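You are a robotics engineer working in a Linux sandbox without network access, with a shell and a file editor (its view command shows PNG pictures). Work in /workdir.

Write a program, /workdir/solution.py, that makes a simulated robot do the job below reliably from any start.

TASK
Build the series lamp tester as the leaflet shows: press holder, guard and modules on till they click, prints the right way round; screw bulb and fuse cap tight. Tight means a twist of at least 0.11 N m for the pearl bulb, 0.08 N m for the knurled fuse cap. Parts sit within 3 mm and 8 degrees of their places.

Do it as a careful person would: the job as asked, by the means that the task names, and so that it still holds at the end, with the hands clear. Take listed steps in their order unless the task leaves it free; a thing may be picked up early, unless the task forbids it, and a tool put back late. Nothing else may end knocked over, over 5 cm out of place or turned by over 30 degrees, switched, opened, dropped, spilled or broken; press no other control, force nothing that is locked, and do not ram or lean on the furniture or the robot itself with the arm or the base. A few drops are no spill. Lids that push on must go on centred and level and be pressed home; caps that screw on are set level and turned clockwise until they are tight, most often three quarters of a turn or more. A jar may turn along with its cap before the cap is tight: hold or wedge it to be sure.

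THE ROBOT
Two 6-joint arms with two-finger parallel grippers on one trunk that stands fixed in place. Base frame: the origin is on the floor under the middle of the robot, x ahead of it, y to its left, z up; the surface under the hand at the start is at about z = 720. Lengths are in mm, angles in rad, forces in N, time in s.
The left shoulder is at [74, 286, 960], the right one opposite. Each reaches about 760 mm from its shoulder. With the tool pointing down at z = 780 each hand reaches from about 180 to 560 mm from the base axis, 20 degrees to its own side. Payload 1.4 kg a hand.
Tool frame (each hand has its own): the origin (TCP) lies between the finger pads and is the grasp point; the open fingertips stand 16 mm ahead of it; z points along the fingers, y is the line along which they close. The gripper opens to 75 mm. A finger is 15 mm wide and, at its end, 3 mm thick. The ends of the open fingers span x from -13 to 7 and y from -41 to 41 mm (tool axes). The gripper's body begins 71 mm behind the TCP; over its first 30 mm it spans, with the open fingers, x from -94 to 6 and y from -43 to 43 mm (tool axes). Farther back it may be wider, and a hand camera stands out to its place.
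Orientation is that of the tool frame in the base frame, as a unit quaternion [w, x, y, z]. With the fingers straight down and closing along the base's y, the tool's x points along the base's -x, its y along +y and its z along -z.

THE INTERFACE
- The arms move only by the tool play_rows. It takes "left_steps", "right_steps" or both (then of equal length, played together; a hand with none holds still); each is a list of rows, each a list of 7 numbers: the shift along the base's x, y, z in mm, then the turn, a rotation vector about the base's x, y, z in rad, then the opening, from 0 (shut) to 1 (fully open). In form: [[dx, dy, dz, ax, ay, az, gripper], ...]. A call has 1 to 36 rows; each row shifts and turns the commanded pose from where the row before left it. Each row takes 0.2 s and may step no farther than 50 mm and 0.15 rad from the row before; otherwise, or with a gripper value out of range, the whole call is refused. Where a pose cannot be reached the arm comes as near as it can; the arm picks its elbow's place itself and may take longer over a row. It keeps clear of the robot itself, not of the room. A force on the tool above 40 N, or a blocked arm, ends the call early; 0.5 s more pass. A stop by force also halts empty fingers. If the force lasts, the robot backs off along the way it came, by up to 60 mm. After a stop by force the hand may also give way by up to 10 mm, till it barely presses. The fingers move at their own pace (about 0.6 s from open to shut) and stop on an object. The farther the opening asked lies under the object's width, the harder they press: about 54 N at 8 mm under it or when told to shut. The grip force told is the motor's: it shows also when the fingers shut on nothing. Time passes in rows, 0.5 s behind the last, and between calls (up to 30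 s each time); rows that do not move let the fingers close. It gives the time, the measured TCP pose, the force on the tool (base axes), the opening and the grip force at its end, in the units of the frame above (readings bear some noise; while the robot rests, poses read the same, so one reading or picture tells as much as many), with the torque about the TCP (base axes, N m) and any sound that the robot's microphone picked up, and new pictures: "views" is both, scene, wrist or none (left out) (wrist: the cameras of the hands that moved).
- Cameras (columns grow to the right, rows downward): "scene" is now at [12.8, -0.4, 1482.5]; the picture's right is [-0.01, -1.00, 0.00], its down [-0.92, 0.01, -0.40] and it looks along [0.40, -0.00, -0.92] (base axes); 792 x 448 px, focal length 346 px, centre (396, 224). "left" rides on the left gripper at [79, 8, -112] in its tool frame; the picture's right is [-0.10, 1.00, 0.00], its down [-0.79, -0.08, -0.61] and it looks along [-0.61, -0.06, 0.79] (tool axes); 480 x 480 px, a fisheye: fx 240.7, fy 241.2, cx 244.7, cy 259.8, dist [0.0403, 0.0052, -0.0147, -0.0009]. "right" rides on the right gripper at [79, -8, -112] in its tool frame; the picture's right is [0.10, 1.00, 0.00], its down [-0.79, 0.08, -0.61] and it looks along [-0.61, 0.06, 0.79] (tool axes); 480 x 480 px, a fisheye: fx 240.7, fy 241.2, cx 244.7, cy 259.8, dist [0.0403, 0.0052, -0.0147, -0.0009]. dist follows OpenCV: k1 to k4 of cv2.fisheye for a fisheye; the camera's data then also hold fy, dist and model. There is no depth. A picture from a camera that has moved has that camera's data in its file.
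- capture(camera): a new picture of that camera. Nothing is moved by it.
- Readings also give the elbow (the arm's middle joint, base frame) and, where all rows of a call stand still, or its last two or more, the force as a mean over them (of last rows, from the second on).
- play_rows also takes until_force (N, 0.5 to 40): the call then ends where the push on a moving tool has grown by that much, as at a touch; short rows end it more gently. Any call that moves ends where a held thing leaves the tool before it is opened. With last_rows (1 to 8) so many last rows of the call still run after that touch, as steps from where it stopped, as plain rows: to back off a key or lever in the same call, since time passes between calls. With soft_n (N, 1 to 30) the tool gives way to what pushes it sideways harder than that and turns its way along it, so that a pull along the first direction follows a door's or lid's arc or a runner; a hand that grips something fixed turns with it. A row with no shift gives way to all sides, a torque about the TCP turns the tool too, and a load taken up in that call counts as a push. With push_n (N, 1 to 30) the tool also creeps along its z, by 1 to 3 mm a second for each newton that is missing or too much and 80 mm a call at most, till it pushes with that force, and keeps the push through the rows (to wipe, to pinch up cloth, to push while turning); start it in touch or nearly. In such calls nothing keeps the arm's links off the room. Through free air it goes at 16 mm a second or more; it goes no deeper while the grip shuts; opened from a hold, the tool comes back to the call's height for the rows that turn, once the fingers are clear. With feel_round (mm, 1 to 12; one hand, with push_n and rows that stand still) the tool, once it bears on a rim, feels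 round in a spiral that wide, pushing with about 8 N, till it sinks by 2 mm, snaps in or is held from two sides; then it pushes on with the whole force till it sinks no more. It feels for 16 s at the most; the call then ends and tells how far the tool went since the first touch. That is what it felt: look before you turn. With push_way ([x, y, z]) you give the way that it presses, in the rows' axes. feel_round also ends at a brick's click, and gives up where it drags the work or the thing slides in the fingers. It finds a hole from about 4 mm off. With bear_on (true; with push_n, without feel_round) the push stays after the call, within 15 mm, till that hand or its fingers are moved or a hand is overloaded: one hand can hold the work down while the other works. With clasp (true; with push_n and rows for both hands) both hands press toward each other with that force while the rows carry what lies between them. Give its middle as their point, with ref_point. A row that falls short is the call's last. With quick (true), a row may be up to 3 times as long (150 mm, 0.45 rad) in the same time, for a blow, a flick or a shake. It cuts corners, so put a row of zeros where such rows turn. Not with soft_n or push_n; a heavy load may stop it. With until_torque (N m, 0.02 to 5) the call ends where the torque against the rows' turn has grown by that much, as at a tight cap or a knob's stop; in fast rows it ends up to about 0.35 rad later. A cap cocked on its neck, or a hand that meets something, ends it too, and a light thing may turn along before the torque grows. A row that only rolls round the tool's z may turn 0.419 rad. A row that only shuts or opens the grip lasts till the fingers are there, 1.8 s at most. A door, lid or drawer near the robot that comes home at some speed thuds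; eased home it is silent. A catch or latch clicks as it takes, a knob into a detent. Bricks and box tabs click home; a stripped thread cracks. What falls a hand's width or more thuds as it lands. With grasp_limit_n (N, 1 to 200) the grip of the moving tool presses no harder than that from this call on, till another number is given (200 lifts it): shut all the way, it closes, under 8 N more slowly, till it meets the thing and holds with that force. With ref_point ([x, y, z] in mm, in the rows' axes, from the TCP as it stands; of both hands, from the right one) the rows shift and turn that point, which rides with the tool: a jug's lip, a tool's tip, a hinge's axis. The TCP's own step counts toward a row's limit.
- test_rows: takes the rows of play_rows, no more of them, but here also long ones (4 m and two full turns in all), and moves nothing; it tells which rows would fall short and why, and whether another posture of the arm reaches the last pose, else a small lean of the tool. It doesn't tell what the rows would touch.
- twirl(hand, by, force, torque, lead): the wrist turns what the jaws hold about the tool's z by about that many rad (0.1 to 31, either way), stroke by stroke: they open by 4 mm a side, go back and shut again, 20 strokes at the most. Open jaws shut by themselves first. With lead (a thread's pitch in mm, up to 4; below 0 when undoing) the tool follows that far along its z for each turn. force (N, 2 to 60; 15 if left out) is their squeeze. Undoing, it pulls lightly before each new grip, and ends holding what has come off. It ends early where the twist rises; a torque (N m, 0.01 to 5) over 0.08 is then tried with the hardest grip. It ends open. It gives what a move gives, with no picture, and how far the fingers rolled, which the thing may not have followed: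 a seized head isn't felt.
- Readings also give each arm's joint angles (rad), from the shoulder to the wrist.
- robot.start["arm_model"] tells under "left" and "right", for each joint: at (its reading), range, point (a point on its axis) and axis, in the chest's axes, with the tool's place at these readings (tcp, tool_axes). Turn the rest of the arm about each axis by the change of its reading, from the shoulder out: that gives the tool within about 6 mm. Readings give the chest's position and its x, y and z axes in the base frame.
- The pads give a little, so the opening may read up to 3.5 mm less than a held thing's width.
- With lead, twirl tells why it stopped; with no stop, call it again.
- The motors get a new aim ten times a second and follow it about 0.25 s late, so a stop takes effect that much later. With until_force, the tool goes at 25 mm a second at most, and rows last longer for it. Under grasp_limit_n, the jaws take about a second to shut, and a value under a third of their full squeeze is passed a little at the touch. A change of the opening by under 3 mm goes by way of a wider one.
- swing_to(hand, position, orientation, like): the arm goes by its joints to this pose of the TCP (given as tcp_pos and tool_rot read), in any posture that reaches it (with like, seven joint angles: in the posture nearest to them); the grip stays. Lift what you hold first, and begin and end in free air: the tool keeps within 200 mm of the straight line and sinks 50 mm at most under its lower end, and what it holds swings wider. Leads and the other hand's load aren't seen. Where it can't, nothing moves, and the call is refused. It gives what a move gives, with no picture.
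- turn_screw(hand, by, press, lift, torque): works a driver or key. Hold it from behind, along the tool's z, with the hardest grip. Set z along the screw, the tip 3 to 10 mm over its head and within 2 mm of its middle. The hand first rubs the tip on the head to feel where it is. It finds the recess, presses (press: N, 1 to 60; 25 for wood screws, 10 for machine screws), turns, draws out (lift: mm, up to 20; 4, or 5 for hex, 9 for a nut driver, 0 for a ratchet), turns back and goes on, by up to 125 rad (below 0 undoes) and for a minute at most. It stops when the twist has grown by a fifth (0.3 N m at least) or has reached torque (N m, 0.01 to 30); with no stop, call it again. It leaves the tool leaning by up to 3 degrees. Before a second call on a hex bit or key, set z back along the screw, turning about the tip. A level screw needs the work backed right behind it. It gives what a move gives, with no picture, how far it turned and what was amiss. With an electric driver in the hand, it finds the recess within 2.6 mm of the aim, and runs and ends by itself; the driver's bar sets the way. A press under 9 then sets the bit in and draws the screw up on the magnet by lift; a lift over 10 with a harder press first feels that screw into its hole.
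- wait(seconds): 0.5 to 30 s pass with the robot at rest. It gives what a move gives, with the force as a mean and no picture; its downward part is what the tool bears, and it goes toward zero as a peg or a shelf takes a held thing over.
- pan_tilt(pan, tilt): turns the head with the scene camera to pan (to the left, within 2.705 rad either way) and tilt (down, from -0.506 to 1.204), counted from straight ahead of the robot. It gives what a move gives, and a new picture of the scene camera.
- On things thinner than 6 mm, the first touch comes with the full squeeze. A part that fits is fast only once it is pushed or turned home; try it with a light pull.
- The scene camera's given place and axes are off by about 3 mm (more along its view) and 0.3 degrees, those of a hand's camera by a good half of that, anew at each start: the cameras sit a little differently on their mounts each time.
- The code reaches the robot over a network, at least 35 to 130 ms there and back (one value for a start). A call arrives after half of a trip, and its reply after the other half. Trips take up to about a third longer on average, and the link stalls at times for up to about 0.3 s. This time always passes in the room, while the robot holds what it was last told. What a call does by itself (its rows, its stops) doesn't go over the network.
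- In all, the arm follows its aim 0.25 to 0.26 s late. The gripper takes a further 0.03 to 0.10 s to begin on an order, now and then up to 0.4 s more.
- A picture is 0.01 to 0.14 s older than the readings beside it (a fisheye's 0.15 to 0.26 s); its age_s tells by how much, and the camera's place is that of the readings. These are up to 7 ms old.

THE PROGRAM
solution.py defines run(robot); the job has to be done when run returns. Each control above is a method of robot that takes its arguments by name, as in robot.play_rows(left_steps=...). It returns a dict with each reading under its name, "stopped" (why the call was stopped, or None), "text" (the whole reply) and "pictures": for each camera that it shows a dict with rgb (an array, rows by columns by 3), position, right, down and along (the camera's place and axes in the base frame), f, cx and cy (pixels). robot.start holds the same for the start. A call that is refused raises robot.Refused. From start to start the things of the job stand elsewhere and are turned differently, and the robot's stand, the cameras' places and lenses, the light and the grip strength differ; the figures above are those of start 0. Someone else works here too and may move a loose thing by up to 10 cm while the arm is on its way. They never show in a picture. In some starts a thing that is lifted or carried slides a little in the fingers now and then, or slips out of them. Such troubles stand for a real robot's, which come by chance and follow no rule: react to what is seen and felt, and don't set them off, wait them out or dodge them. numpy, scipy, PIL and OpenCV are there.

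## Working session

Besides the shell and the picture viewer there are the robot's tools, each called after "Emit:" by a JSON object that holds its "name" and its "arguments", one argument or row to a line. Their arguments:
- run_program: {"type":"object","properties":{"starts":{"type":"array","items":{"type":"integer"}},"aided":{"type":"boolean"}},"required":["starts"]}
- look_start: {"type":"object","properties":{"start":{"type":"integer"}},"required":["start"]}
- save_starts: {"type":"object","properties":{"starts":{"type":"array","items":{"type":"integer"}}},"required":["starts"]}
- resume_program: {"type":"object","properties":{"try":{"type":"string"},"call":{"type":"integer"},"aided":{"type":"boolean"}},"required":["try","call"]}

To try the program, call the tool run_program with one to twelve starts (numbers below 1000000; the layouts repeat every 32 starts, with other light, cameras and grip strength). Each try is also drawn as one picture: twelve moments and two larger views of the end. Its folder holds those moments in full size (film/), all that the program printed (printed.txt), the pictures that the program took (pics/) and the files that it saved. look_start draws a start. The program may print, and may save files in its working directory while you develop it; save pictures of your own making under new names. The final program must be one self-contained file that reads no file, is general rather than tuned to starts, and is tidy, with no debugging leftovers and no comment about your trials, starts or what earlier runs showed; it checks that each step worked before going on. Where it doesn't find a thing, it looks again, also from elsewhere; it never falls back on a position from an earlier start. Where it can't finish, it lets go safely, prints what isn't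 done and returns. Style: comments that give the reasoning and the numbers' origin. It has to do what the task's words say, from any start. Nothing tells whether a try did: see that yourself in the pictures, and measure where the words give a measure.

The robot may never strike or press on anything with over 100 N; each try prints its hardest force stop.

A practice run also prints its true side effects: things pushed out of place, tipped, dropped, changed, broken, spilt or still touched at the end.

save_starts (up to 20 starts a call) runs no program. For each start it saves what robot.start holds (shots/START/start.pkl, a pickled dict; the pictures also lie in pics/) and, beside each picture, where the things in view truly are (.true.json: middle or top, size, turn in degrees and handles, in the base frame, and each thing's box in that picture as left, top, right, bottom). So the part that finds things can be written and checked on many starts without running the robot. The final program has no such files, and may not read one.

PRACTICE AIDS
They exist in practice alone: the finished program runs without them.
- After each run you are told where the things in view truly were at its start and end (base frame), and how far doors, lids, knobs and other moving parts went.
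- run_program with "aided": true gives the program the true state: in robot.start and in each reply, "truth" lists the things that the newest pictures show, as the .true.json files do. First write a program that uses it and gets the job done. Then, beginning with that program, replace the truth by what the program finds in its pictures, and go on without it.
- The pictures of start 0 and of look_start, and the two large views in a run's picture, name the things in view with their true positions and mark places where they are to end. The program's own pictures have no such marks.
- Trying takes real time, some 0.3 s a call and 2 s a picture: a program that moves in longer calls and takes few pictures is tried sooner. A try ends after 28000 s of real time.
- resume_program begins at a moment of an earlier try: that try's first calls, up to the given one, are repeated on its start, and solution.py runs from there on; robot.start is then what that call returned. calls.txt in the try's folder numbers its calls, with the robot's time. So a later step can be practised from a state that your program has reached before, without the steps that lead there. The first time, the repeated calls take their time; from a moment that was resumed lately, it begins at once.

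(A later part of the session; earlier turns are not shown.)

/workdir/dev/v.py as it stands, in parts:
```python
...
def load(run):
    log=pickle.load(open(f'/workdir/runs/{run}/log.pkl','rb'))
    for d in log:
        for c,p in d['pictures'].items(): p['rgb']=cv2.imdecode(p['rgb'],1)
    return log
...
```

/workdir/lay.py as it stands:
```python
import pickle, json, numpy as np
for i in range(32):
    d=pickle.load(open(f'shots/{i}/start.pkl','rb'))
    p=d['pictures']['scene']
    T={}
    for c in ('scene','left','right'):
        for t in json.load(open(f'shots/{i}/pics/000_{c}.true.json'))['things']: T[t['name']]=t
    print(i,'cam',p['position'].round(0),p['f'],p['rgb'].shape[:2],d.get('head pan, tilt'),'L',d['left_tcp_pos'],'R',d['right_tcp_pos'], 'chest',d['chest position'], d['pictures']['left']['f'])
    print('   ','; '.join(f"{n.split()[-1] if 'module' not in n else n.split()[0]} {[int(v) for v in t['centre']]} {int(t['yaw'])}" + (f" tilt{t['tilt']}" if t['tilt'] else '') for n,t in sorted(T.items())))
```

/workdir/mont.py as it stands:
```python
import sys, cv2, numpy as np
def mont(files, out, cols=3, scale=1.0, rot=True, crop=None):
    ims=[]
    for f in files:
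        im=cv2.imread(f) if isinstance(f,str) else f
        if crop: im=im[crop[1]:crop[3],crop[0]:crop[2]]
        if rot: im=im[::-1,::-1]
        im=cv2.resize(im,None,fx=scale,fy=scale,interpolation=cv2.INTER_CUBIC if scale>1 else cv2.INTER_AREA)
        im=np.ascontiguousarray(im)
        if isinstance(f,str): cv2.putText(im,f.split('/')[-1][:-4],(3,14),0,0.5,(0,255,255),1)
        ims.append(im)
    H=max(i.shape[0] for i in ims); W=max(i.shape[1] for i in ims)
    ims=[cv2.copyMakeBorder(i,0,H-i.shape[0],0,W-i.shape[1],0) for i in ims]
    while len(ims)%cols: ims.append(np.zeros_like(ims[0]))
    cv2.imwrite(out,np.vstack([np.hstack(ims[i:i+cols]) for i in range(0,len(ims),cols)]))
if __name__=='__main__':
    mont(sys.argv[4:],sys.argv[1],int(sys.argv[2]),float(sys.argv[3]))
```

```bash
cd /workdir && python3 lay.py | grep -v cam; ls runs/008_start1 runs/008_start1/film; cat runs/008_start1/printed.txt | tail -60; cat shots/0/pics/000_scene.true.json | head -c 3500
```

```text
    guard [508, 363, 794] -97; cap [437, -143, 731] 81; holder [423, 413, 773] -97; outlet [478, -294, 751] -93; bulb [459, 196, 757] -4; switch [572, -214, 754] -93; case [515, 0, 750] -90; voltmeter [668, -50, 737] 41
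    fuse [409, -284, 739] -84; guard [454, 290, 794] -82; cap [322, -188, 731] -133; holder [359, 316, 773] -82; pad [409, 283, 732] -82; module [473, -328, 728] -84; outlet [432, -372, 751] -84; bulb [464, 106, 757] -117; switch [512, -278, 754] -84; case [465, -100, 750] -90; voltmeter [526, -357, 753] -84
    fuse [379, -138, 739] -84; guard [465, 416, 794] -70; cap [336, -44, 731] -116; holder [367, 423, 773] -70; pad [423, 401, 732] -70; module [442, -181, 728] -84; outlet [402, -226, 751] -84; bulb [354, 233, 757] -175; switch [482, -131, 754] -84; case [465, 50, 750] -90; voltmeter [496, -210, 753] -84
    fuse [403, -174, 739] -105; guard [510, 407, 794] -72; cap [346, -97, 731] 41; holder [412, 418, 773] -72; pad [467, 393, 732] -72; leaflet [760, -81, 853] -98; module [447, -237, 728] -105; outlet [393, -264, 751] -105; bulb [343, 219, 757] 132; switch [502, -205, 754] -105; case [465, 0, 750] -90; voltmeter [486, -284, 753] -105
    guard [522, 313, 794] -95; cap [594, -85, 731] -177; holder [436, 362, 773] -95; pad [477, 318, 732] -95; module [443, -241, 728] -102; outlet [391, -271, 751] -102; bulb [312, 295, 757] -99; switch [496, -206, 754] -102; case [465, 0, 750] -90; voltmeter [485, -285, 753] -102
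    fuse [408, -221, 739] -103; guard [528, 262, 794] -104; cap [371, 26, 731] 44; holder [450, 323, 773] -104; pad [484, 273, 732] -104; module [454, -283, 728] -103; outlet [401, -312, 751] -103; bulb [574, 77, 757] 100; switch [508, -248, 754] -103; case [465, -50, 750] -90; voltmeter [495, -328, 753] -103
    fuse [432, -196, 739] -89; guard [549, 361, 794] -93; cap [401, -95, 731] -90; holder [461, 406, 773] -93; pad [504, 363, 732] -93; module [491, -245, 728] -89; outlet [447, -286, 751] -89; bulb [399, 236, 757] -93; switch [535, -199, 754] -89; case [515, 0, 750] -90; voltmeter [542, -279, 753] -89
    fuse [462, -200, 739] -90; guard [582, 418, 794] -76; cap [379, -203, 731] 167; holder [486, 435, 773] -76; pad [539, 407, 732] -76; module [520, -250, 728] -90; outlet [475, -290, 751] -90; bulb [598, 177, 757] -56; switch [565, -205, 754] -90; case [515, 0, 750] -90; voltmeter [402, -128, 737] 109
    fuse [389, -323, 739] -89; guard [421, 203, 794] -123; cap [597, -237, 731] 70; holder [368, 286, 773] -123; pad [383, 228, 732] -123; module [448, -372, 728] -89; outlet [404, -413, 751] -89; bulb [609, 58, 757] 90; switch [492, -326, 754] -89; case [465, -150, 750] -90; voltmeter [331, -242, 737] 177
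    guard [561, 174, 794] -78; cap [465, -342, 731] -28; holder [464, 194, 773] -78; pad [517, 165, 732] -78; outlet [565, -472, 751] -100; bulb [382, -142, 757] 79; switch [669, -404, 754] -100; case [615, -200, 750] -90; voltmeter [659, -484, 753] -100
    fuse [456, -209, 739] -88; guard [576, 312, 794] -82; cap [377, 24, 731] 35; holder [481, 339, 773] -82; pad [531, 306, 732] -82; module [516, -257, 728] -88; outlet [368, -263, 735] -44; bulb [383, 297, 757] -27; switch [559, -211, 754] -88; case [515, 0, 750] -90; voltmeter [567, -291, 753] -88
    guard [621, 345, 794] -91; cap [458, 55, 731] -134; holder [531, 386, 773] -91; pad [576, 345, 732] -91; outlet [510, -270, 751] -90; bulb [424, 352, 757] -167; case [565, 0, 750] -90; voltmeter [414, -238, 737] 18
    fuse [399, -226, 739] -89; guard [526, 258, 794] -92; cap [354, -128, 731] 70; holder [437, 300, 773] -92; pad [481, 259, 732] -92; module [458, -275, 728] -89; outlet [414, -315, 751] -89; bulb [336, 219, 757] 41; switch [502, -229, 754] -89; case [465, -50, 750] -90; voltmeter [508, -309, 753] -89
    guard [574, 242, 794] -73; cap [378, -248, 731] -19; holder [477, 253, 773] -73; pad [531, 228, 732] -73; module [524, -331, 728] -96; outlet [475, -367, 751] -96; bulb [645, -47, 757] -175; switch [573, -291, 754] -96; voltmeter [643, -130, 737] 93
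    fuse [385, -183, 739] -93; guard [411, 393, 794] -94; cap [578, 36, 731] 86; holder [324, 439, 773] -94; pad [366, 396, 732] -94; module [440, -236, 728] -93; outlet [393, -273, 751] -93; bulb [340, 210, 757] 160; switch [487, -193, 754] -93; case [465, 0, 750] -90; voltmeter [327, -81, 737] 69
    guard [621, 329, 794] -93; cap [455, 43, 731] -94; holder [533, 374, 773] -93; pad [576, 332, 732] -93; outlet [524, -334, 751] -104; bulb [428, 290, 757] 12; switch [632, -273, 754] -104; case [565, -50, 750] -90; voltmeter [439, -119, 737] 48
    fuse [400, -309, 739] -90; guard [491, 301, 794] -98; cap [586, -130, 731] 109; holder [407, 353, 773] -98; pad [446, 307, 732] -98; module [458, -359, 728] -90; outlet [318, -323, 735] -35; bulb [608, 84, 757] 116; switch [503, -314, 754] -90; case [465, -100, 750] -90; voltmeter [508, -394, 753] -90
    fuse [393, -192, 739] -81; guard [497, 388, 794] -93; holder [409, 433, 773] -93; pad [452, 391, 732] -93; module [458, -232, 728] -81; outlet [420, -279, 751] -81; bulb [486, 229, 757] -139; switch [495, -180, 754] -81; case [465, 0, 750] -90; voltmeter [513, -259, 753] -81
    fuse [462, -200, 739] -90; guard [549, 384, 794] -107; cap [394, -180, 731] -34; holder [475, 449, 773] -107; pad [506, 398, 732] -107; module [520, -250, 728] -90; outlet [475, -290, 751] -90; bulb [486, 248, 757] -3; switch [565, -205, 754] -90; case [515, 0, 750] -90; voltmeter [396, -44, 737] -137
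    fuse [439, -134, 739] -112; guard [503, 426, 794] -84; cap [570, 98, 731] 36; holder [410, 457, 773] -84; pad [458, 421, 732] -84; leaflet [770, 63, 853] -83; module [475, -202, 728] -112; outlet [418, -222, 751] -112; bulb [436, 284, 757] -120; switch [533, -177, 754] -112; case [465, 50, 750] -90; voltmeter [317, -114, 737] 81
    fuse [407, -197, 739] -89; guard [492, 393, 794] -81; cap [324, -157, 731] -142; holder [397, 418, 773] -81; pad [448, 386, 732] -81; module [465, -246, 728] -89; outlet [421, -287, 751] -89; bulb [545, 162, 757] 112; switch [510, -201, 754] -89; case [465, 0, 750] -90; voltmeter [573, -71, 737] 137
    fuse [389, -119, 739] -97; guard [433, 465, 794] -63; cap [369, 123, 731] 10; holder [335, 460, 773] -63; pad [393, 445, 732] -63; module [440, -175, 728] -97; outlet [391, -209, 751] -97; bulb [453, 274, 757] -115; switch [490, -136, 754] -97; case [465, 50, 750] -90; voltmeter [620, -6, 737] -63
    fuse [403, -154, 739] -78; guard [433, 410, 794] -114; cap [571, 1, 731] 46; holder [367, 484, 773] -114; pad [392, 429, 732] -114; module [470, -191, 728] -78; outlet [324, -224, 735] -107; bulb [358, 235, 757] -150; switch [504, -138, 754] -78; voltmeter [526, -215, 753] -78
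    fuse [416, -216, 739] -90; guard [518, 340, 794] -106; cap [335, -206, 731] -62; holder [443, 404, 773] -106; pad [475, 353, 732] -106; module [474, -266, 728] -90; outlet [429, -306, 751] -90; bulb [486, 123, 757] -4; switch [519, -221, 754] -90; case [465, -50, 750] -90; voltmeter [524, -301, 753] -90
    guard [463, 397, 794] -76; cap [348, -38, 731] -37; holder [366, 414, 773] -76; pad [419, 386, 732] -76; leaflet [710, 92, 853] -97; module [470, -228, 728] -92; outlet [318, -248, 735] 2; bulb [256, 192, 757] -115; switch [517, -185, 754] -92; case [465, 0, 750] -90; voltmeter [329, -108, 737] 54
    guard [435, 226, 794] -92; cap [465, -268, 747] -87; holder [346, 268, 773] -92; pad [390, 227, 732] -92; module [478, -302, 728] -87; outlet [435, -344, 751] -87; bulb [580, 131, 757] 51; switch [521, -256, 754] -87; case [465, -50, 750] -90; voltmeter [335, -171, 737] -155
    fuse [392, -151, 739] -99; guard [522, 439, 794] -60; cap [580, -25, 731] 159; holder [424, 429, 773] -60; pad [483, 417, 732] -60; module [441, -209, 728] -99; outlet [391, -242, 751] -99; bulb [612, 85, 757] -68; switch [493, -172, 754] -99; case [465, 50, 750] -90; voltmeter [485, -252, 753] -99
    fuse [464, -280, 739] -96; guard [486, 251, 794] -106; cap [664, -136, 731] 113; holder [411, 315, 773] -106; pad [443, 264, 732] -106; module [516, -336, 728] -96; outlet [467, -371, 751] -96; bulb [645, -11, 757] 63; switch [566, -296, 754] -96; voltmeter [367, -241, 737] 5
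    guard [545, 349, 794] -94; cap [401, -145, 731] 35; holder [458, 396, 773] -94; module [520, -250, 728] -90; outlet [475, -290, 751] -90; bulb [483, 157, 757] 172; switch [565, -205, 754] -90; case [515, 0, 750] -90; voltmeter [570, -285, 753] -90
    fuse [453, -249, 739] -86; guard [470, 339, 794] -97; cap [621, -47, 731] 134; holder [385, 389, 773] -97; pad [425, 344, 732] -97; module [514, -296, 728] -86; outlet [471, -338, 751] -86; bulb [629, 103, 757] 79; switch [556, -248, 754] -86; case [515, -50, 750] -90; voltmeter [566, -327, 753] -86
    fuse [418, -234, 739] -92; guard [522, 316, 794] -123; cap [349, -208, 731] 21; holder [469, 399, 773] -123; pad [485, 341, 732] -123; module [475, -286, 728] -92; outlet [429, -325, 751] -92; bulb [500, 121, 757] -31; switch [521, -243, 754] -92; case [465, -50, 750] -90; voltmeter [610, -44, 737] -174
    guard [445, 421, 794] -81; cap [357, -40, 731] 7; holder [350, 446, 773] -81; pad [400, 414, 732] -81; module [478, -211, 728] -105; outlet [424, -238, 751] -105; bulb [563, 248, 757] -165; switch [533, -179, 754] -105; case [465, 50, 750] -90; voltmeter [517, -258, 753] -105
runs/008_start1:
calls.txt
film
film.png
log.pkl
pics
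printed.txt
solution.py

runs/008_start1/film:
00_0s.png
01_6s.png
02_19s.png
03_24s.png
04_43s.png
05_54s.png
06_61s.png
07_72s.png
08_77s.png
09_83s.png
10_96s.png
11_99s.png
voltmeter 0.92 201 [3.4 0.3 0.1] [-0.1  0.1 -0.2]
 at [0.  0.1 0.3] [-0.  -0.  -0.2]
 width 48.9
 held 0.91 139 [-1.5 -0.1 -1.8] [ 0.3 -0.3 -0.2]
   rel [ 1.8  0.  13.4] [ 0.3 -0.3  0.1] scores 0.92/139 0.99/277 dH [-0.4  0.1  0.3] [-0.2 -0.3  0. ] dC [-0.1  1.1  0. ] [ 0.2 -0.2 -0.3] F [0.1, 0.7, 1.2]
  landed [-0.6 -0.8  0.5] [-0.4  0.  -0.1]
   rel [-0.  -2.1  2.7] [-0.3  0.3 -0.2] scores 0.88/139 0.99/252 dH [ 0.1 -0.   0.1] [ 0.   0.2 -0.1] dC [-0.8  2.   0.2] [ 0.  -0.2 -0.2] F [0.5, -0.5, 0.4]
  landed [-1.  -0.3 -2. ] [ 0.1  0.3 -0.2]
   rel [-1.2 -0.9 -0.2] [-0.1  0.2 -0.1] scores 0.95/139 0.99/250 dH [ 0.1  0.  -0.1] [-0.  0. -0.] dC [-0.9  2.6  1. ] [ 0.2 -0.1 -0.1] F [2.6, 0.6, 0.1]
  landed [-1.7 -0.6 -2.6] [-0.1  0.2 -0. ]
   rel [-2.1 -0.8 -0. ] [-0.1  0.4 -0.1] scores 0.96/139 0.99/251 dH [ 0.  0. -0.] [-0.  0. -0.] dC [-0.6  2.7  0.9] [ 0.2 -0.3 -0.1] F [-0.7, 0.1, -1.2]
  landed [2.6 1.8 3.6] [ 0.2 -0.6  0.1]
   rel [ 3.4  2.3 -1.5] [ 0.4 -0.8  0.1] scores 0.88/139 0.99/253 dH [-0.  0.  0.] [-0.  -0.  -0.1] dC [-1.   2.4  0.1] [ 0. -0. -0.] F [1.0, 0.1, 1.9]
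   [16 feel] None ['the right tool went since the first touch: [-0.1, 0.1, 0.0]']
42.9
   rel [  3.3   0.3 -21.8] [-0.3 -2.   0.2] scores 0.81/139 0.99/232 dH [ 0.3 -0.  -0.3] [-0.  -0.1  0.1] dC [-1.4  2.8 -0.3] [ 0.3 -0.  -0.1] F [-1.6, -1.8, 9.9]
45.7
   rel [  3.3   0.3 -21.9] [-0.2 -2.   0.3] scores 0.80/139 0.99/232 dH [ 0.1 -0.  -0.1] [0. 0. 0.] dC [-1.4  2.9 -1.5] [ 0.1 -0.  -0. ] F [-7.2, -3.3, 19.0]
  opened [ 1.5 -2.   0. ] [-0.2 -0.2 -0. ]
   rel [  3.1   0.2 -22. ] [-0.3 -0.7 -0. ] scores 0.85/186 0.99/228 dH [ 2.1  2.4 -0.5] [-0.1  1.5  0.3] dC [-1.7  3.3 -1.6] [ 0.1 -0.1 -0. ] F [-6.6, -4.8, 17.7]
  landed [  0.4  -0.3 -37.8] [ 0.2  0.  -0.1]
  seated 0.8563829787234043 [1.1 3.3 0.8] [ 0.  -0.3 -0.2]
switch module 0.86 130 [ 3.   0.5 -0.5] [ 0.  0. -0.]
 at [-8.4  0.3 -6.9] [-0.2  1.8  0.1]
 width 25.2
 held 0.76 85 [-1.9  1.6 -1.5] [-0.9 -6.2  0.6]
   rel [ 1.1  1.5 11.6] [-0.3 -0.5  0.8] scores 0.69/87 0.88/234 dH [-0.4 -0.2  0.1] [ 0.1 -0.6 -0.2] dC [-0.6 -2.7  0.4] [-0.1 -0.1 -0.8] F [1.5, -0.2, 1.1]
  landed [-1.7 -0.3 -0.7] [-0.1  0.3  0.1]
   rel [-2.4  0.3  1.7] [0.1 0.4 0.1] scores 0.71/85 0.93/217 dH [ 0.2  0.2 -0.1] [-0.3 -0.   0.2] dC [-0.2 -3.1  0.6] [ 0.1 -0.1 -0.9] F [-0.3, 0.6, 0.4]
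  landed [ 2.3  0.5 -0.5] [ 0.1 -0.3 -0. ]
   rel [2.4 0.8 2.1] [ 0.3 -0.6 -0. ] scores 0.72/85 0.93/229 dH [-0.4  0.1  0.2] [-0.1 -0.3 -0. ] dC [ 0.2 -3.2  0.5] [ 0.  -0.1 -0.8] F [-2.3, -2.2, 0.3]
  landed [ 0.4 -0.3  0.2] [-0.2 -0.2 -0.1]
   rel [ 1.4 -0.5  2.5] [-0.  -0.5 -0. ] scores 0.67/87 0.90/229 dH [-0.3 -0.   0.1] [-0.  -0.3 -0.1] dC [-0.4 -3.1  0.6] [-0.1 -0.1 -0.8] F [-1.5, -1.3, 0.5]
  landed [0.5 0.2 2.7] [ 0.1 -0.1 -0.1]
   rel [ 0.1 -0.4 -3.1] [ 0.   0.4 -0.1] scores 0.68/84 0.90/219 dH [ 0.6  0.1 -0.1] [-0.2  0.6  0. ] dC [-0.5 -2.5  0.4] [ 0.1 -0.  -0.8] F [1.2, 0.5, 3.4]
69.1
   rel [  3.   -0.1 -14.2] [ 0.1  0.2 -0.2] scores 0.53/86 0.93/215 dH [ 0.1 -0.1  0. ] [ 0.1  0.3 -0. ] dC [-0.9 -1.9 -0.8] [ 0.1  0.1 -0.7] F [-2.5, -1.7, 15.6]
  opened [-0.4 -4.   0.2] [-0.4  0.5  0.2]
   rel [  3.2  -5.2 -14.5] [-0.4  2.2 -0.2] scores 0.26/130 0.87/217 dH [-0.1  0.8  0.5] [ 0.1  1.5 -0.1] dC [-1.5 -0.1 -0.7] [ 0.1 -0.  -0.5] F [-1.1, -3.1, 15.3]
  landed [ -3.1  -0.9 -37.6] [-0.3  0.6 -0.5]
  seated 0.6181818181818182 [-4.3 -0.6  6.2] [ 0.3  1.8 -0.9]
outlet module 0.97 146 [-1.3  0.1  0.4] [-0.  -0.3 -0. ]
 at [-2.7  0.1 -0. ] [-0.1  0.6  0.4]
 width 48.9
 held 0.96 116 [-2.3  0.3  0.3] [-0.  -1.4 -0.2]
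   rel [ 2.2 -0.1 13.4] [-0.2 -0.8  1.2] scores 0.97/115 0.73/267 dH [-0.3 -0.  -0.2] [ 0.  -0.8 -0.1] dC [-1.3 -0.8 -0.7] [-0.1 -0.1 -0.6] F [0.1, 0.0, 0.2]
  landed [-0.7 -1.4 -0.6] [-0.2  0.3  0.5]
   rel [-1.4 -0.8  1. ] [0.  1.5 0.8] scores 0.91/116 0.76/248 dH [ 0.9 -0.  -0.3] [0.  1.3 0.2] dC [-1.2 -1.9 -0.2] [-0.3 -0.  -1. ] F [0.2, 0.6, 0.8]
  landed [ 0.2 -1.1 -1. ] [-0.5  0.1  0.1]
   rel [-0.9 -2.8  0.9] [-0.6  0.3 -0.2] scores 0.78/116 0.74/250 dH [ 0.2 -0.  -0.3] [ 0.1  0.2 -0. ] dC [-0.8 -0.2  0.5] [-0.3 -0.  -0.7] F [3.4, 0.1, -0.5]
  landed [0.4 0.  0.3] [ 0.1 -0.1 -0.1]
   rel [2.2 0.2 3.2] [ 0.2 -1.1  0.1] scores 0.97/115 0.79/259 dH [-0.6 -0.   0.1] [-0.1 -1.1 -0. ] dC [-1.7 -0.5  0.3] [-0.4 -0.1 -0.9] F [2.1, 0.7, -1.1]
  landed [ 1.2 -0.2  2.3] [ 0.1 -0.5 -0. ]
   rel [ 1.5  0.4 -3.8] [ 0.4 -1.   0.2] scores 0.97/115 0.77/244 dH [-0.3  0.1  0.4] [-0.1 -0.1  0. ] dC [-1.1 -1.1 -0.3] [-0.5  0.3 -1.1] F [-3.4, -2.4, 0.4]
93.7
   rel [  1.4  -0.5 -20.9] [-0.1 -0.4  0.1] scores 0.82/116 0.76/241 dH [ 0.5 -0.  -0.7] [-0.1  0.5  0.1] dC [-0.6  0.2 -1. ] [-0.4  0.5 -0.9] F [-5.2, -2.7, 18.4]
  opened [ 0.  -1.2  1.7] [-0.4 -0.   0.1]
   rel [ -0.2  -0.7 -20.2] [-0.5  0.2 -0.5] scores 0.86/146 0.73/244 dH [ 1.1  0.7 -0.4] [0.1 0.7 0.3] dC [-0.5 -0.2  0. ] [-0.4  0.5 -0.6] F [-0.5, 1.3, 1.1]
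  landed [ -1.2   1.6 -31. ] [0.6 0.5 0.1]
  seated 0.815068493150685 [-2.4 -0.4  3.5] [-0.4  1.6 -0.7]
{"time_s": 0.0, "things": [{"name": "voltmeter", "centre": [668.0, -50.0, 737.0], "size": [50.0, 36.0, 34.0], "yaw": 41.0, "tilt": 0, "foot_top_z": [720.0, 754.0], "box": [404, 99, 426, 122]}, {"name": "switch module", "centre": [572.0, -214.0, 754.0], "size": [26.0, 32.0, 35.0], "yaw": -93.0, "tilt": 0, "foot_top_z": [736.0, 771.0], "box": [474, 128, 486, 144]}, {"name": "outlet module", "centre": [478.0, -294.0, 751.0], "size": [50.0, 29.0, 31.0], "yaw": -93.0, "tilt": 0, "foot_top_z": [736.0, 767.0], "box": [505, 159, 528, 175]}, {"name": "knurled fuse cap", "centre": [437.0, -143.0, 731.0], "size": [22.0, 22.0, 22.0], "yaw": 81.0, "tilt": 0, "foot_top_z": [720.0, 741.0], "box": [450, 181, 459, 192]}, {"name": "lamp holder", "centre": [423.0, 413.0, 773.0], "size": [58.0, 58.0, 58.0], "yaw": -97.0, "tilt": 0, "foot_top_z": [744.0, 802.0], "box": [207, 170, 236, 197]}, {"name": "pearl bulb", "centre": [459.0, 196.0, 757.0], "size": [44.0, 44.0, 74.0], "yaw": -4.0, "tilt": 0, "foot_top_z": [720.0, 794.0], "box": [305, 161, 318, 184]}, {"name": "bulb guard", "centre": [508.0, 363.0, 794.0], "size": [56.0, 53.0, 101.0], "yaw": -97.0, "tilt": 0, "foot_top_z": [744.0, 845.0], "box": [231, 136, 264, 169]}, {"name": "tester case", "centre": [515.0, 0.0, 750.0], "size": [230.0, 130.0, 60.0], "yaw": -90.0, "tilt": 0, "foot_top_z": [720.0, 780.0], "box": [351, 130, 445, 183]}]}
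```

View /workdir/start0/pics/000_scene.png

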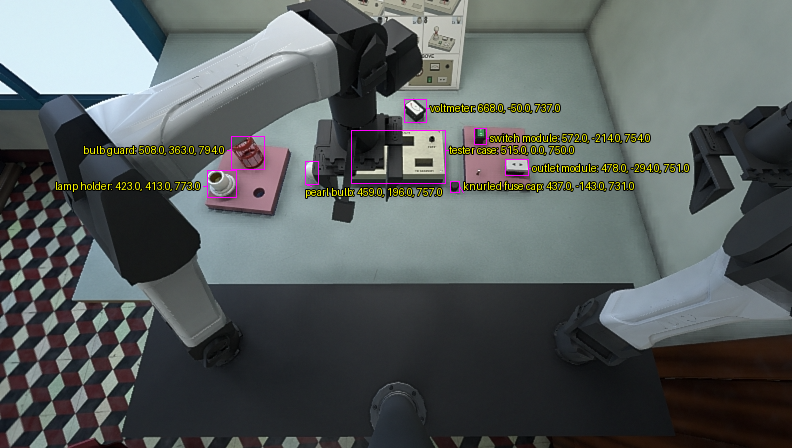

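```bash
cd /workdir && ls -lat v | head -30; ls runs/005_start1/pics runs/004_start1/pics; cat runs/008_start1/calls.txt | head -30
```

```text
total 20168
-rw-r--r-- 1 agent agent  907907 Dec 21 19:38 a.png
-rw-r--r-- 1 agent agent 1130464 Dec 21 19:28 b.png
drwxr-xr-x 8 agent agent    4096 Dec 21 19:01 ..
drwxr-xr-x 2 agent agent    4096 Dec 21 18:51 .
-rw-r--r-- 1 agent agent 4668674 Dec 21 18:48 m3.png
-rw-r--r-- 1 agent agent 4594553 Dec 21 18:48 m2.png
-rw-r--r-- 1 agent agent 4639704 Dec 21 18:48 m1.png
-rw-r--r-- 1 agent agent 4695294 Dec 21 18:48 m0.png
runs/004_start1/pics:
000_left.json
000_left.png
000_right.json
000_right.png
000_scene.json
000_scene.png
001_right.json
001_right.png
002_right.json
002_right.png
003_right.json
003_right.png
005_right.json
005_right.png
006_right.json
006_right.png
007_right.json
007_right.png
009_right.json
009_right.png
010_right.json
010_right.png
011_right.json
011_right.png
013_right.json
013_right.png
014_right.json
014_right.png
015_right.json
015_right.png
016_right.json
016_right.png
018_right.json
018_right.png
019_left.json
019_left.png
020_left.json
020_left.png
022_left.json
022_left.png
023_left.json
023_left.png
024_left.json
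024_left.png
026_left.json
026_left.png

runs/005_start1/pics:
000_left.json
000_left.png
000_right.json
000_right.png
000_scene.json
000_scene.png
1 1.0 s play_rows
2 2.8 s play_rows
3 6.5 s play_rows
4 9.4 s play_rows
5 10.7 s play_rows
6 12.1 s play_rows
7 13.8 s play_rows
8 15.0 s play_rows
9 16.2 s play_rows
10 18.5 s play_rows
11 19.7 s play_rows
12 20.9 s play_rows
13 22.0 s play_rows
14 23.1 s play_rows
15 24.2 s play_rows
16 42.9 s play_rows
17 45.7 s play_rows
18 46.9 s play_rows
19 48.5 s play_rows
20 49.8 s play_rows
21 51.6 s play_rows
22 52.8 s play_rows
23 54.5 s play_rows
24 55.8 s play_rows
25 57.0 s play_rows
26 58.2 s play_rows
27 60.7 s play_rows
28 61.9 s play_rows
29 63.0 s play_rows
30 64.2 s play_rows
```

```bash
cd /workdir && python3 mont.py v/a.png 5 0.7 runs/004_start1/pics/0[0-2][1-9]_*t.png runs/004_start1/pics/0[12]0_*t.png
```

```text
(no output)
```

View /workdir/v/a.png

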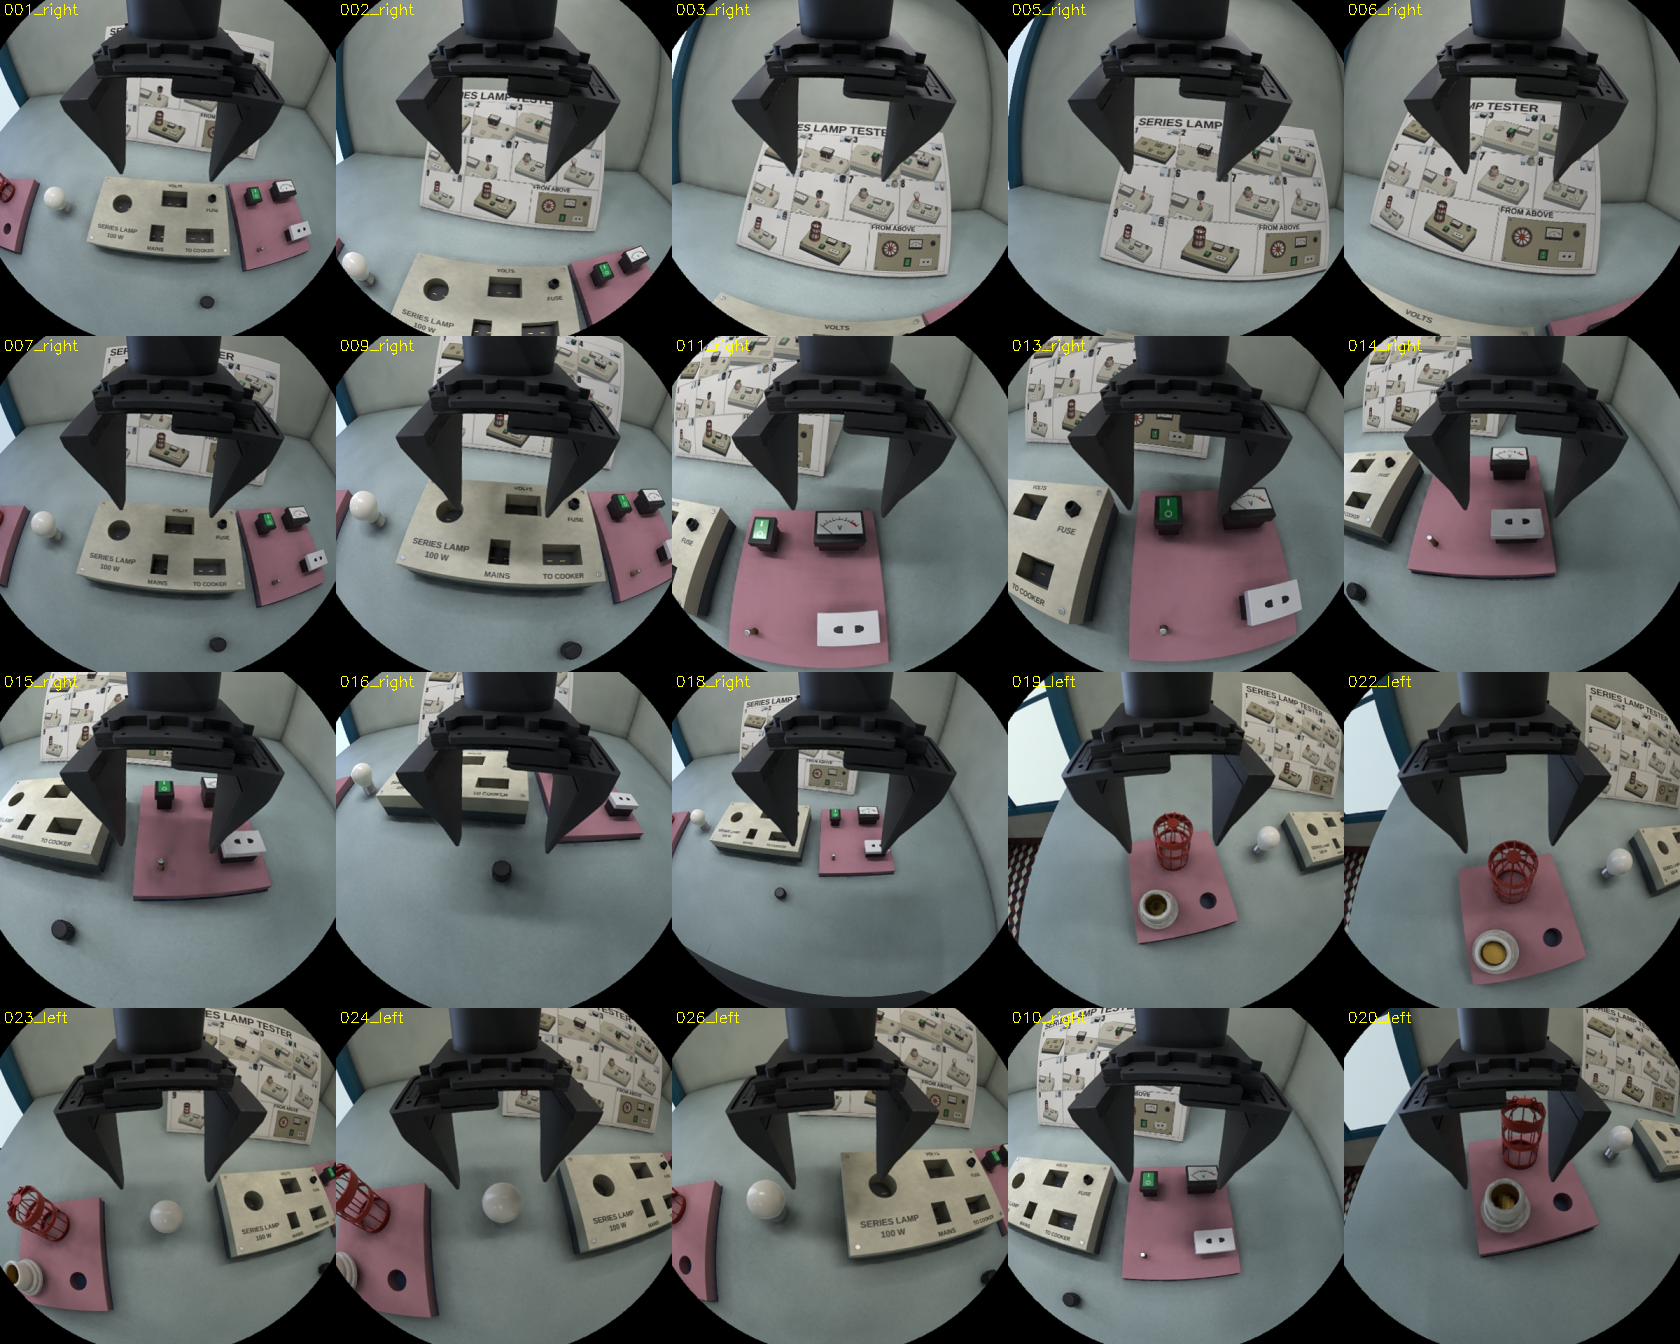

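```bash
cd /workdir && python3 -c "
import cv2,numpy as np
from mont import mont
ims=[cv2.imread(f'runs/004_start1/pics/00{k}_right.png')[::-1,::-1] for k in (3,5,6)]
ims=[ims[0][160:410,80:410],ims[1][150:400,140:470],ims[2][130:380,30:360]]
mont(ims,'v/a.png',2,2.8,rot=False)"
```

```text
(no output)
```

View /workdir/v/a.png

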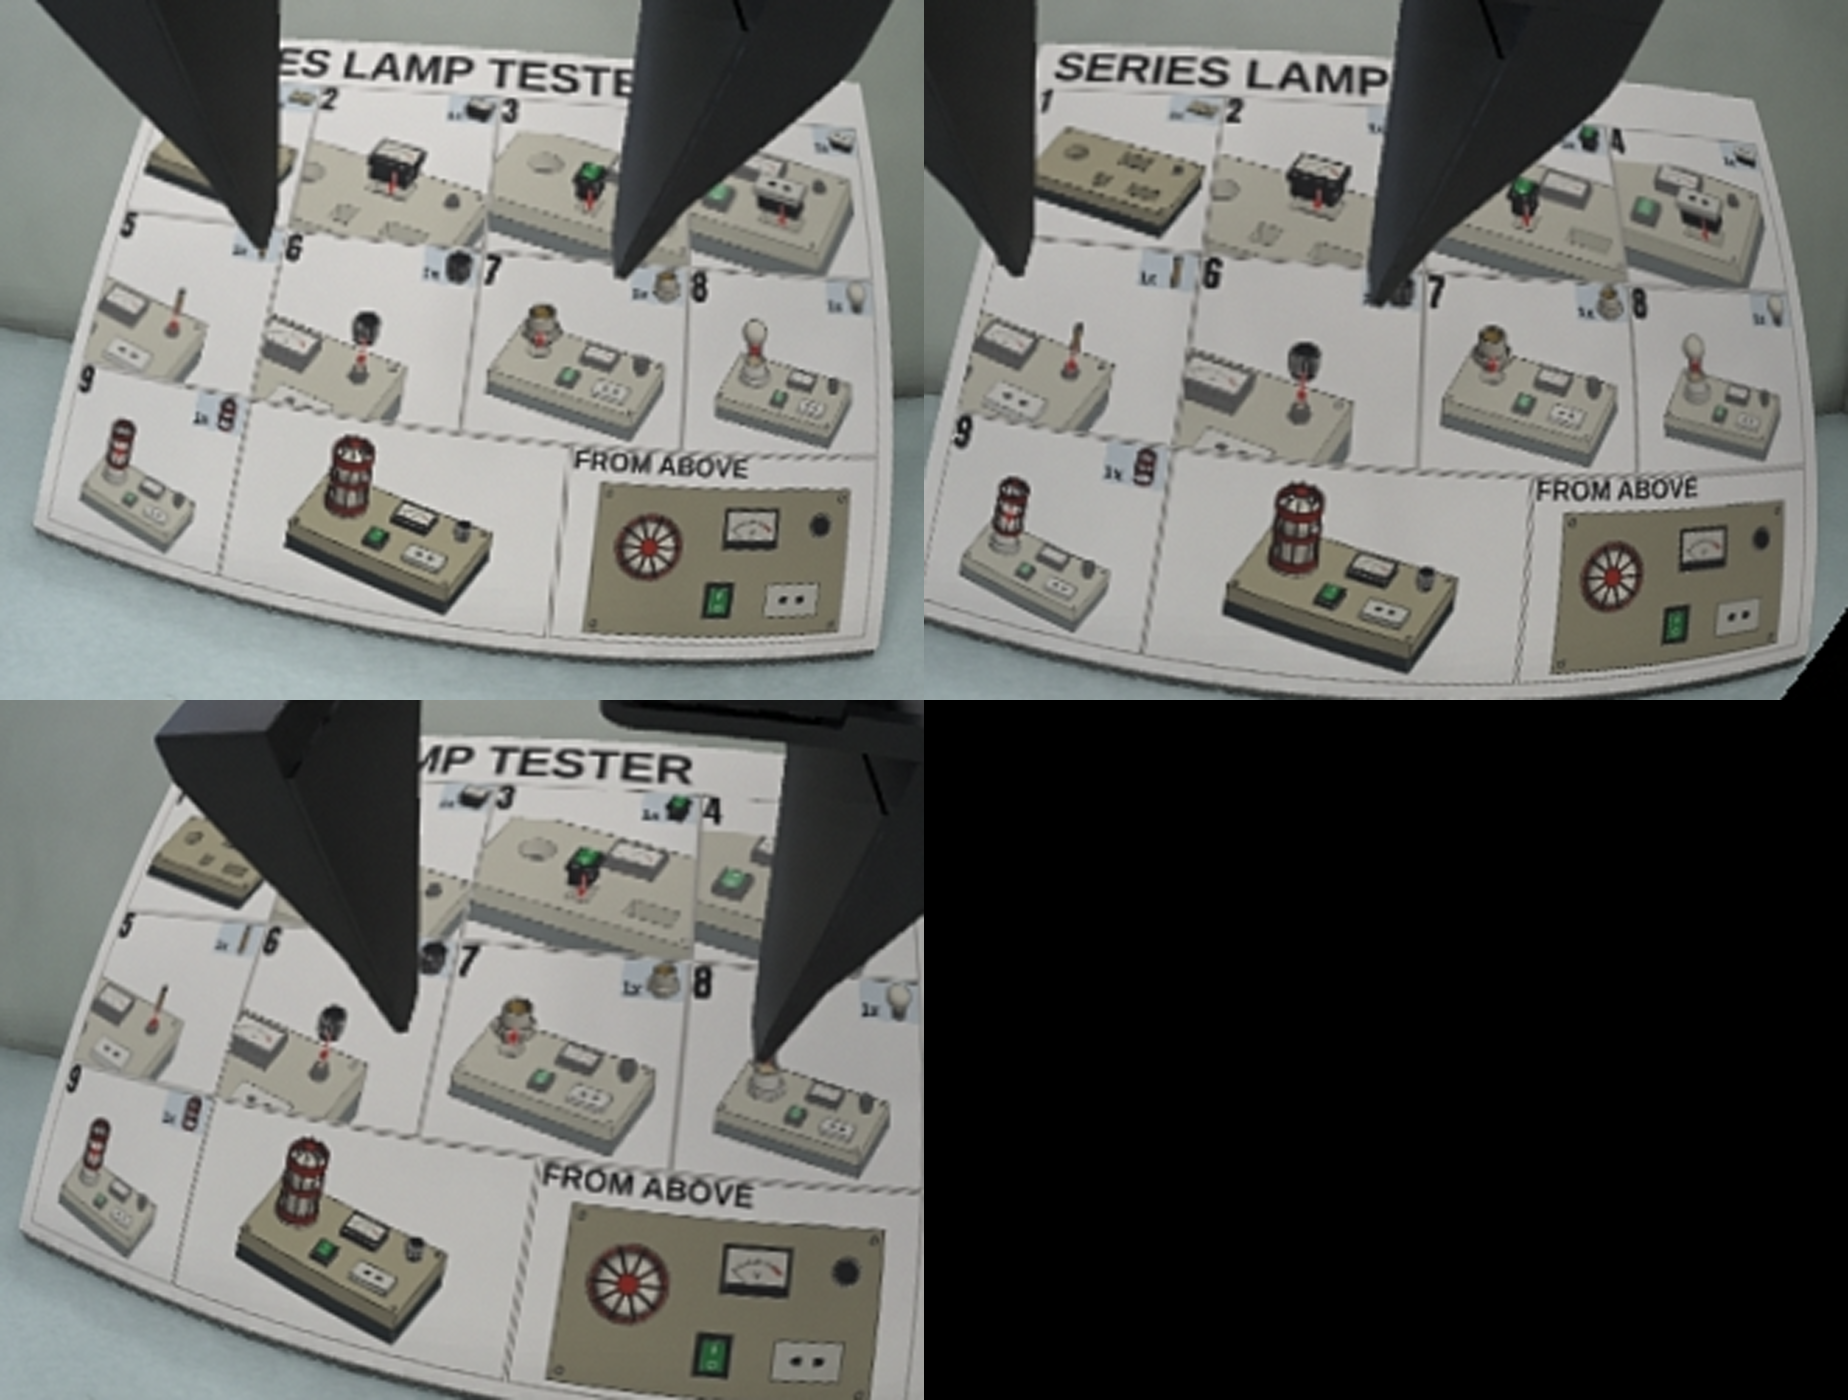

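```bash
cd /workdir/dev && python3 -c "
from v import *
log=load('008_start1')
for i in (14,15,16,17): print(i+1,log[i]['text'],'\n')
keys=set()
for r in ('008_start1','008_start12','007_start1','007_start12'):
  for d in load(r):
    keys|=set(d)
    for l in d['text'].split('\n'):
        k=l.split(':')[0]
        if k not in keys: print(r,d['tag'],l)
print(keys)
"
cat > /workdir/solution.py <<'E'
import sys; sys.path.insert(0,'/workdir/dev')
from exp import *
def run(robot):
    r=robot.start; print(r['text'])
    def show(r):
        t={t['name']:t for t in r.get('truth') or []}
        print(r['time_s'],r['right_tcp_pos'],r['right_wrist_force'],r['stopped'],[l for l in r['text'].split('\n') if not l.startswith(('time_s','left_','right_','chest','head'))], [(t[n]['centre'],t[n]['foot_top_z'],t[n]['tilt']) for n in ('voltmeter','tester case') if n in t])
    for f in (24,27,30):
        show(robot.play_rows(right_steps=[[0]*7]*8,push_n=f,push_way=[0,0,-1],views='wrist'))
    for k in range(3):
        show(robot.play_rows(right_steps=[[0,0,-4,0,0,0,0]]*2+[[0]*7]*2,views='wrist'))
    for k in range(7):
        show(robot.play_rows(right_steps=[[0,0,6,0,0,0,0]]*2+[[0]*7]*2,views='wrist' if k>3 else 'none'))
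E
```

```text
15 time_s: 24.2
left_tcp_pos: [298.5, 399.3, 928.2]
left_tool_rot: [-0.004, 0.0, 1.0, -0.004]
left_wrist_force: [-0.1, 0.5, 0.6]
left_ft_torque: [0.02, 0.02, 0.03]
left_grip_width: 75.1
left_grip_force: 0.1
left_joint angles: [-0.34, 0.133, 0.0, 1.892, 1.124, 1.567, -0.34]
left_elbow: [112.5, 319.8, 1224.9]
right_tcp_pos: [495.0, -120.5, 805.6]
right_tool_rot: [0.164, -0.004, 0.986, 0.006]
right_wrist_force: [1.0, 0.1, 1.9]
right_ft_torque: [0.04, 0.07, -0.03]
right_grip_width: 48.9
right_grip_force: 50.3
right_joint angles: [0.398, 0.773, 0.0, 1.45, 0.606, 1.684, 0.372]
right_elbow: [248.7, -219.8, 1149.0]
right joints allow a turn about the tool's z of: [1.745, -2.443]
chest position: [0.3, -0.2, 960.1]
chest axes: [[1.0, 0.0, 0.0], [0.0, 1.0, 0.0], [0.0, 0.0, 1.0]]
head pan, tilt: [-0.161, 0.862] 

16 time_s: 42.9
left_tcp_pos: [298.1, 399.5, 927.4]
left_tool_rot: [-0.004, 0.0, 1.0, -0.004]
left_wrist_force: [-0.7, 0.3, 0.1]
left_mean force: [-0.28, -0.31, 0.43]
left_ft_torque: [-0.01, 0.03, 0.03]
left_grip_width: 75.1
left_grip_force: 0.0
left_joint angles: [-0.342, 0.134, 0.0, 1.894, 1.124, 1.567, -0.34]
left_elbow: [112.5, 319.8, 1224.9]
right_tcp_pos: [494.4, -121.7, 784.3]
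right_tool_rot: [0.173, -0.006, 0.985, 0.003]
right_wrist_force: [-1.6, -1.8, 9.9]
right_mean force: [-2.16, -1.26, 8.39]
right_ft_torque: [0.16, 0.09, 0.02]
right_grip_width: 48.9
right_grip_force: 49.6
right_joint angles: [0.401, 0.798, 0.0, 1.503, 0.517, 1.698, 0.368]
right_elbow: [252.2, -217.0, 1145.6]
right joints allow a turn about the tool's z of: [1.745, -2.443]
the right tool went since the first touch: [-0.1, 0.1, 0.0]
chest position: [0.1, -0.2, 960.1]
chest axes: [[1.0, 0.0, 0.0002], [0.0, 1.0, 0.0], [-0.0002, 0.0, 1.0]]
head pan, tilt: [-0.161, 0.862] 

17 time_s: 45.7
left_tcp_pos: [298.1, 399.6, 927.3]
left_tool_rot: [-0.004, 0.0, 1.0, -0.004]
left_wrist_force: [-0.8, -0.1, 0.7]
left_mean force: [-0.49, -0.4, 0.27]
left_ft_torque: [0.02, 0.02, 0.0]
left_grip_width: 75.1
left_grip_force: 0.2
left_joint angles: [-0.342, 0.134, 0.0, 1.894, 1.124, 1.567, -0.34]
left_elbow: [112.7, 318.0, 1219.1]
right_tcp_pos: [494.5, -121.5, 783.1]
right_tool_rot: [0.173, -0.008, 0.985, 0.002]
right_wrist_force: [-7.2, -3.3, 19.0]
right_mean force: [-5.0, -3.35, 16.36]
right_ft_torque: [0.26, 0.12, 0.01]
right_grip_width: 48.9
right_grip_force: 49.5
right_joint angles: [0.401, 0.801, 0.0, 1.503, 0.513, 1.698, 0.365]
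right_elbow: [253.0, -215.4, 1142.7]
right joints allow a turn about the tool's z of: [1.745, -2.443]
chest position: [-0.1, -0.2, 960.1]
chest axes: [[1.0, 0.0, 0.0005], [0.0, 1.0, 0.0], [-0.0005, 0.0, 1.0]]
head pan, tilt: [-0.161, 0.862] 

18 time_s: 46.9
left_tcp_pos: [298.1, 399.6, 927.3]
left_tool_rot: [-0.004, 0.0, 1.0, -0.004]
left_wrist_force: [-0.7, -1.1, 0.2]
left_mean force: [-0.23, -0.35, 0.21]
left_ft_torque: [0.01, 0.04, 0.03]
left_grip_width: 75.1
left_grip_force: 0.2
left_joint angles: [-0.342, 0.134, 0.0, 1.894, 1.124, 1.567, -0.34]
left_elbow: [112.7, 318.0, 1219.1]
right_tcp_pos: [496.0, -123.5, 783.1]
right_tool_rot: [0.175, -0.008, 0.985, 0.0]
right_wrist_force: [-6.6, -4.8, 17.7]
right_mean force: [-6.71, -4.93, 18.53]
right_ft_torque: [0.43, 0.11, 0.14]
right_grip_width: 61.5
right_grip_force: 0.0
right_joint angles: [0.398, 0.801, 0.0, 1.501, 0.513, 1.702, 0.361]
right_elbow: [252.2, -213.9, 1143.1]
right joints allow a turn about the tool's z of: [1.745, -2.443]
chest position: [0.0, -0.2, 960.1]
chest axes: [[1.0, 0.0, 0.0004], [0.0, 1.0, 0.0001], [-0.0004, -0.0001, 1.0]]
head pan, tilt: [-0.161, 0.862] 

{'rig', 'left_grip_force', 'right_elbow', 'left_mean force', 'wall', 'left_tcp_pos', 'head pan, tilt', 'chest position', 'left_wrist_force', 'text', 'hand', 'left_ft_torque', 'tag', 'right_tcp_pos', 'cmd', 'chest axes', 'fn', 'right_ft_torque', 'kw', 'truth', 'right_grip_width', 'right_joint angles', 'time_s', 'pictures', 'right_mean force', "left joints allow a turn about the tool's z of", 'left_elbow', 'left_joint angles', 'right_grip_force', 'right_tool_rot', 'stopped', 'left_tool_rot', 'left_grip_width', 'right_wrist_force', 'the right tool went since the first touch', "right joints allow a turn about the tool's z of"}
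```

Emit:
{"name": "resume_program", "arguments": {
  "try": "008_start1",
  "call": 17,
  "aided": true
}}

```text
start 1: the program ran to its end; ended at 65 s after 13 calls; force stops 0; side effects: lt meter is still touched; picture: runs/009_start1/film.png
truly, at the start (base frame, mm): beige fuse middle [409.0, -284.0, 739.0], turned -84.0 degrees; voltmeter middle [526.0, -357.0, 753.0], turned -84.0 degrees; switch module middle [512.0, -278.0, 754.0], turned -84.0 degrees; outlet module middle [432.0, -372.0, 751.0], turned -84.0 degrees; knurled fuse cap middle [322.0, -188.0, 731.0], turned -133.0 degrees; lamp holder middle [359.0, 316.0, 773.0], turned -82.0 degrees; pearl bulb middle [464.0, 106.0, 757.0], turned -117.0 degrees; bulb guard middle [454.0, 290.0, 794.0], turned -82.0 degrees; lamp parts pad middle [409.0, 283.0, 732.0], turned -82.0 degrees; tester case middle [465.0, -100.0, 750.0], turned -90.0 degrees; module pad middle [473.0, -328.0, 728.0], turned -84.0 degrees
truly, at the end (base frame, mm): beige fuse middle [409.0, -284.0, 739.0], turned -84.0 degrees; voltmeter middle [499.0, -119.0, 851.0], turned -89.0 degrees; switch module middle [512.0, -278.0, 754.0], turned -84.0 degrees; outlet module middle [432.0, -372.0, 751.0], turned -84.0 degrees; knurled fuse cap middle [322.0, -188.0, 731.0], turned -133.0 degrees; lamp holder middle [359.0, 316.0, 773.0], turned -82.0 degrees; pearl bulb middle [464.0, 106.0, 757.0], turned -117.0 degrees; bulb guard middle [454.0, 290.0, 794.0], turned -82.0 degrees; tester case middle [465.0, -100.0, 750.0], turned -90.0 degrees; lamp parts pad middle [409.0, 283.0, 732.0], turned -82.0 degrees; module pad middle [473.0, -328.0, 728.0], turned -84.0 degrees; lamp tester leaflet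 middle [753.0, -126.0, 853.0], turned -96.0 degrees
, ([465.0, -100.0, 750.0], [720.0, 781.0], 0)]
52.3 [499.7, -119.9, 796.2] [-10.5, -3.1, 30.9] None ["right joints allow a turn about the tool's z of: [1.745, -2.443]"] [([502.0, -117.0, 787.0], [768.0, 806.0], 4), ([465.0, -100.0, 750.0], [720.0, 781.0], 0)]
53.8 [500.9, -119.8, 795.7] [-12.0, -4.7, 33.7] None ["right joints allow a turn about the tool's z of: [1.745, -2.443]"] [([504.0, -117.0, 787.0], [768.0, 805.0], 3), ([465.0, -100.0, 750.0], [720.0, 781.0], 0)]
55.0 [507.7, -117.9, 802.6] [0.4, 0.3, 2.3] stopped in row 4 (right hand): the arm was blocked; the commanded pose is now the measured one ["right joints allow a turn about the tool's z of: [1.745, -2.443]", 'stops so far: 1', 'stopped in row 4 (right hand): the arm was blocked; the commanded pose is now the measured one'] [([508.0, -116.0, 787.0], [770.0, 804.0], 0), ([465.0, -100.0, 750.0], [720.0, 780.0], 0)]
56.4 [507.0, -117.9, 803.6] [-0.8, -1.1, -0.1] None ["right joints allow a turn about the tool's z of: [1.745, -2.443]", 'stops so far: 1'] [([507.0, -116.0, 787.0], [770.0, 804.0], 0), ([465.0, -100.0, 750.0], [720.0, 780.0], 0)]
57.8 [498.5, -122.1, 805.2] [-0.3, -0.4, -1.9] None ["right joints allow a turn about the tool's z of: [1.745, -2.443]", 'stops so far: 1'] [([497.0, -121.0, 788.0], [770.0, 806.0], 3), ([465.0, -100.0, 750.0], [720.0, 780.0], 0)]
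59.2 [499.4, -121.3, 818.5] [-0.7, 0.8, -1.5] None ["right joints allow a turn about the tool's z of: [1.745, -2.443]", 'stops so far: 1'] [([498.0, -120.0, 801.0], [783.0, 819.0], 3), ([465.0, -100.0, 750.0], [720.0, 780.0], 0)]
60.6 [499.0, -121.3, 830.5] [0.0, 0.7, -1.4] None ["right joints allow a turn about the tool's z of: [1.745, -2.443]", 'stops so far: 1'] [([498.0, -120.0, 813.0], [795.0, 831.0], 3), ([465.0, -100.0, 750.0], [720.0, 780.0], 0)]
62.0 [500.2, -120.5, 842.6] [0.3, 0.3, -1.2] None ["right joints allow a turn about the tool's z of: [1.745, -2.443]", 'stops so far: 1'] [([499.0, -120.0, 825.0], [807.0, 844.0], 3), ([465.0, -100.0, 750.0], [720.0, 780.0], 0)]
63.4 [500.6, -120.8, 854.3] [0.4, -0.5, -1.4] None ["right joints allow a turn about the tool's z of: [1.745, -2.443]", 'stops so far: 1'] [([499.0, -119.0, 837.0], [819.0, 855.0], 3), ([465.0, -100.0, 750.0], [720.0, 780.0], 0)]
64.8 [500.4, -120.9, 867.8] [-0.2, -1.4, -1.9] None ["right joints allow a turn about the tool's z of: [1.745, -2.443]", 'stops so far: 1'] [([499.0, -119.0, 851.0], [833.0, 869.0], 3), ([465.0, -100.0, 750.0], [720.0, 780.0], 0)]
```

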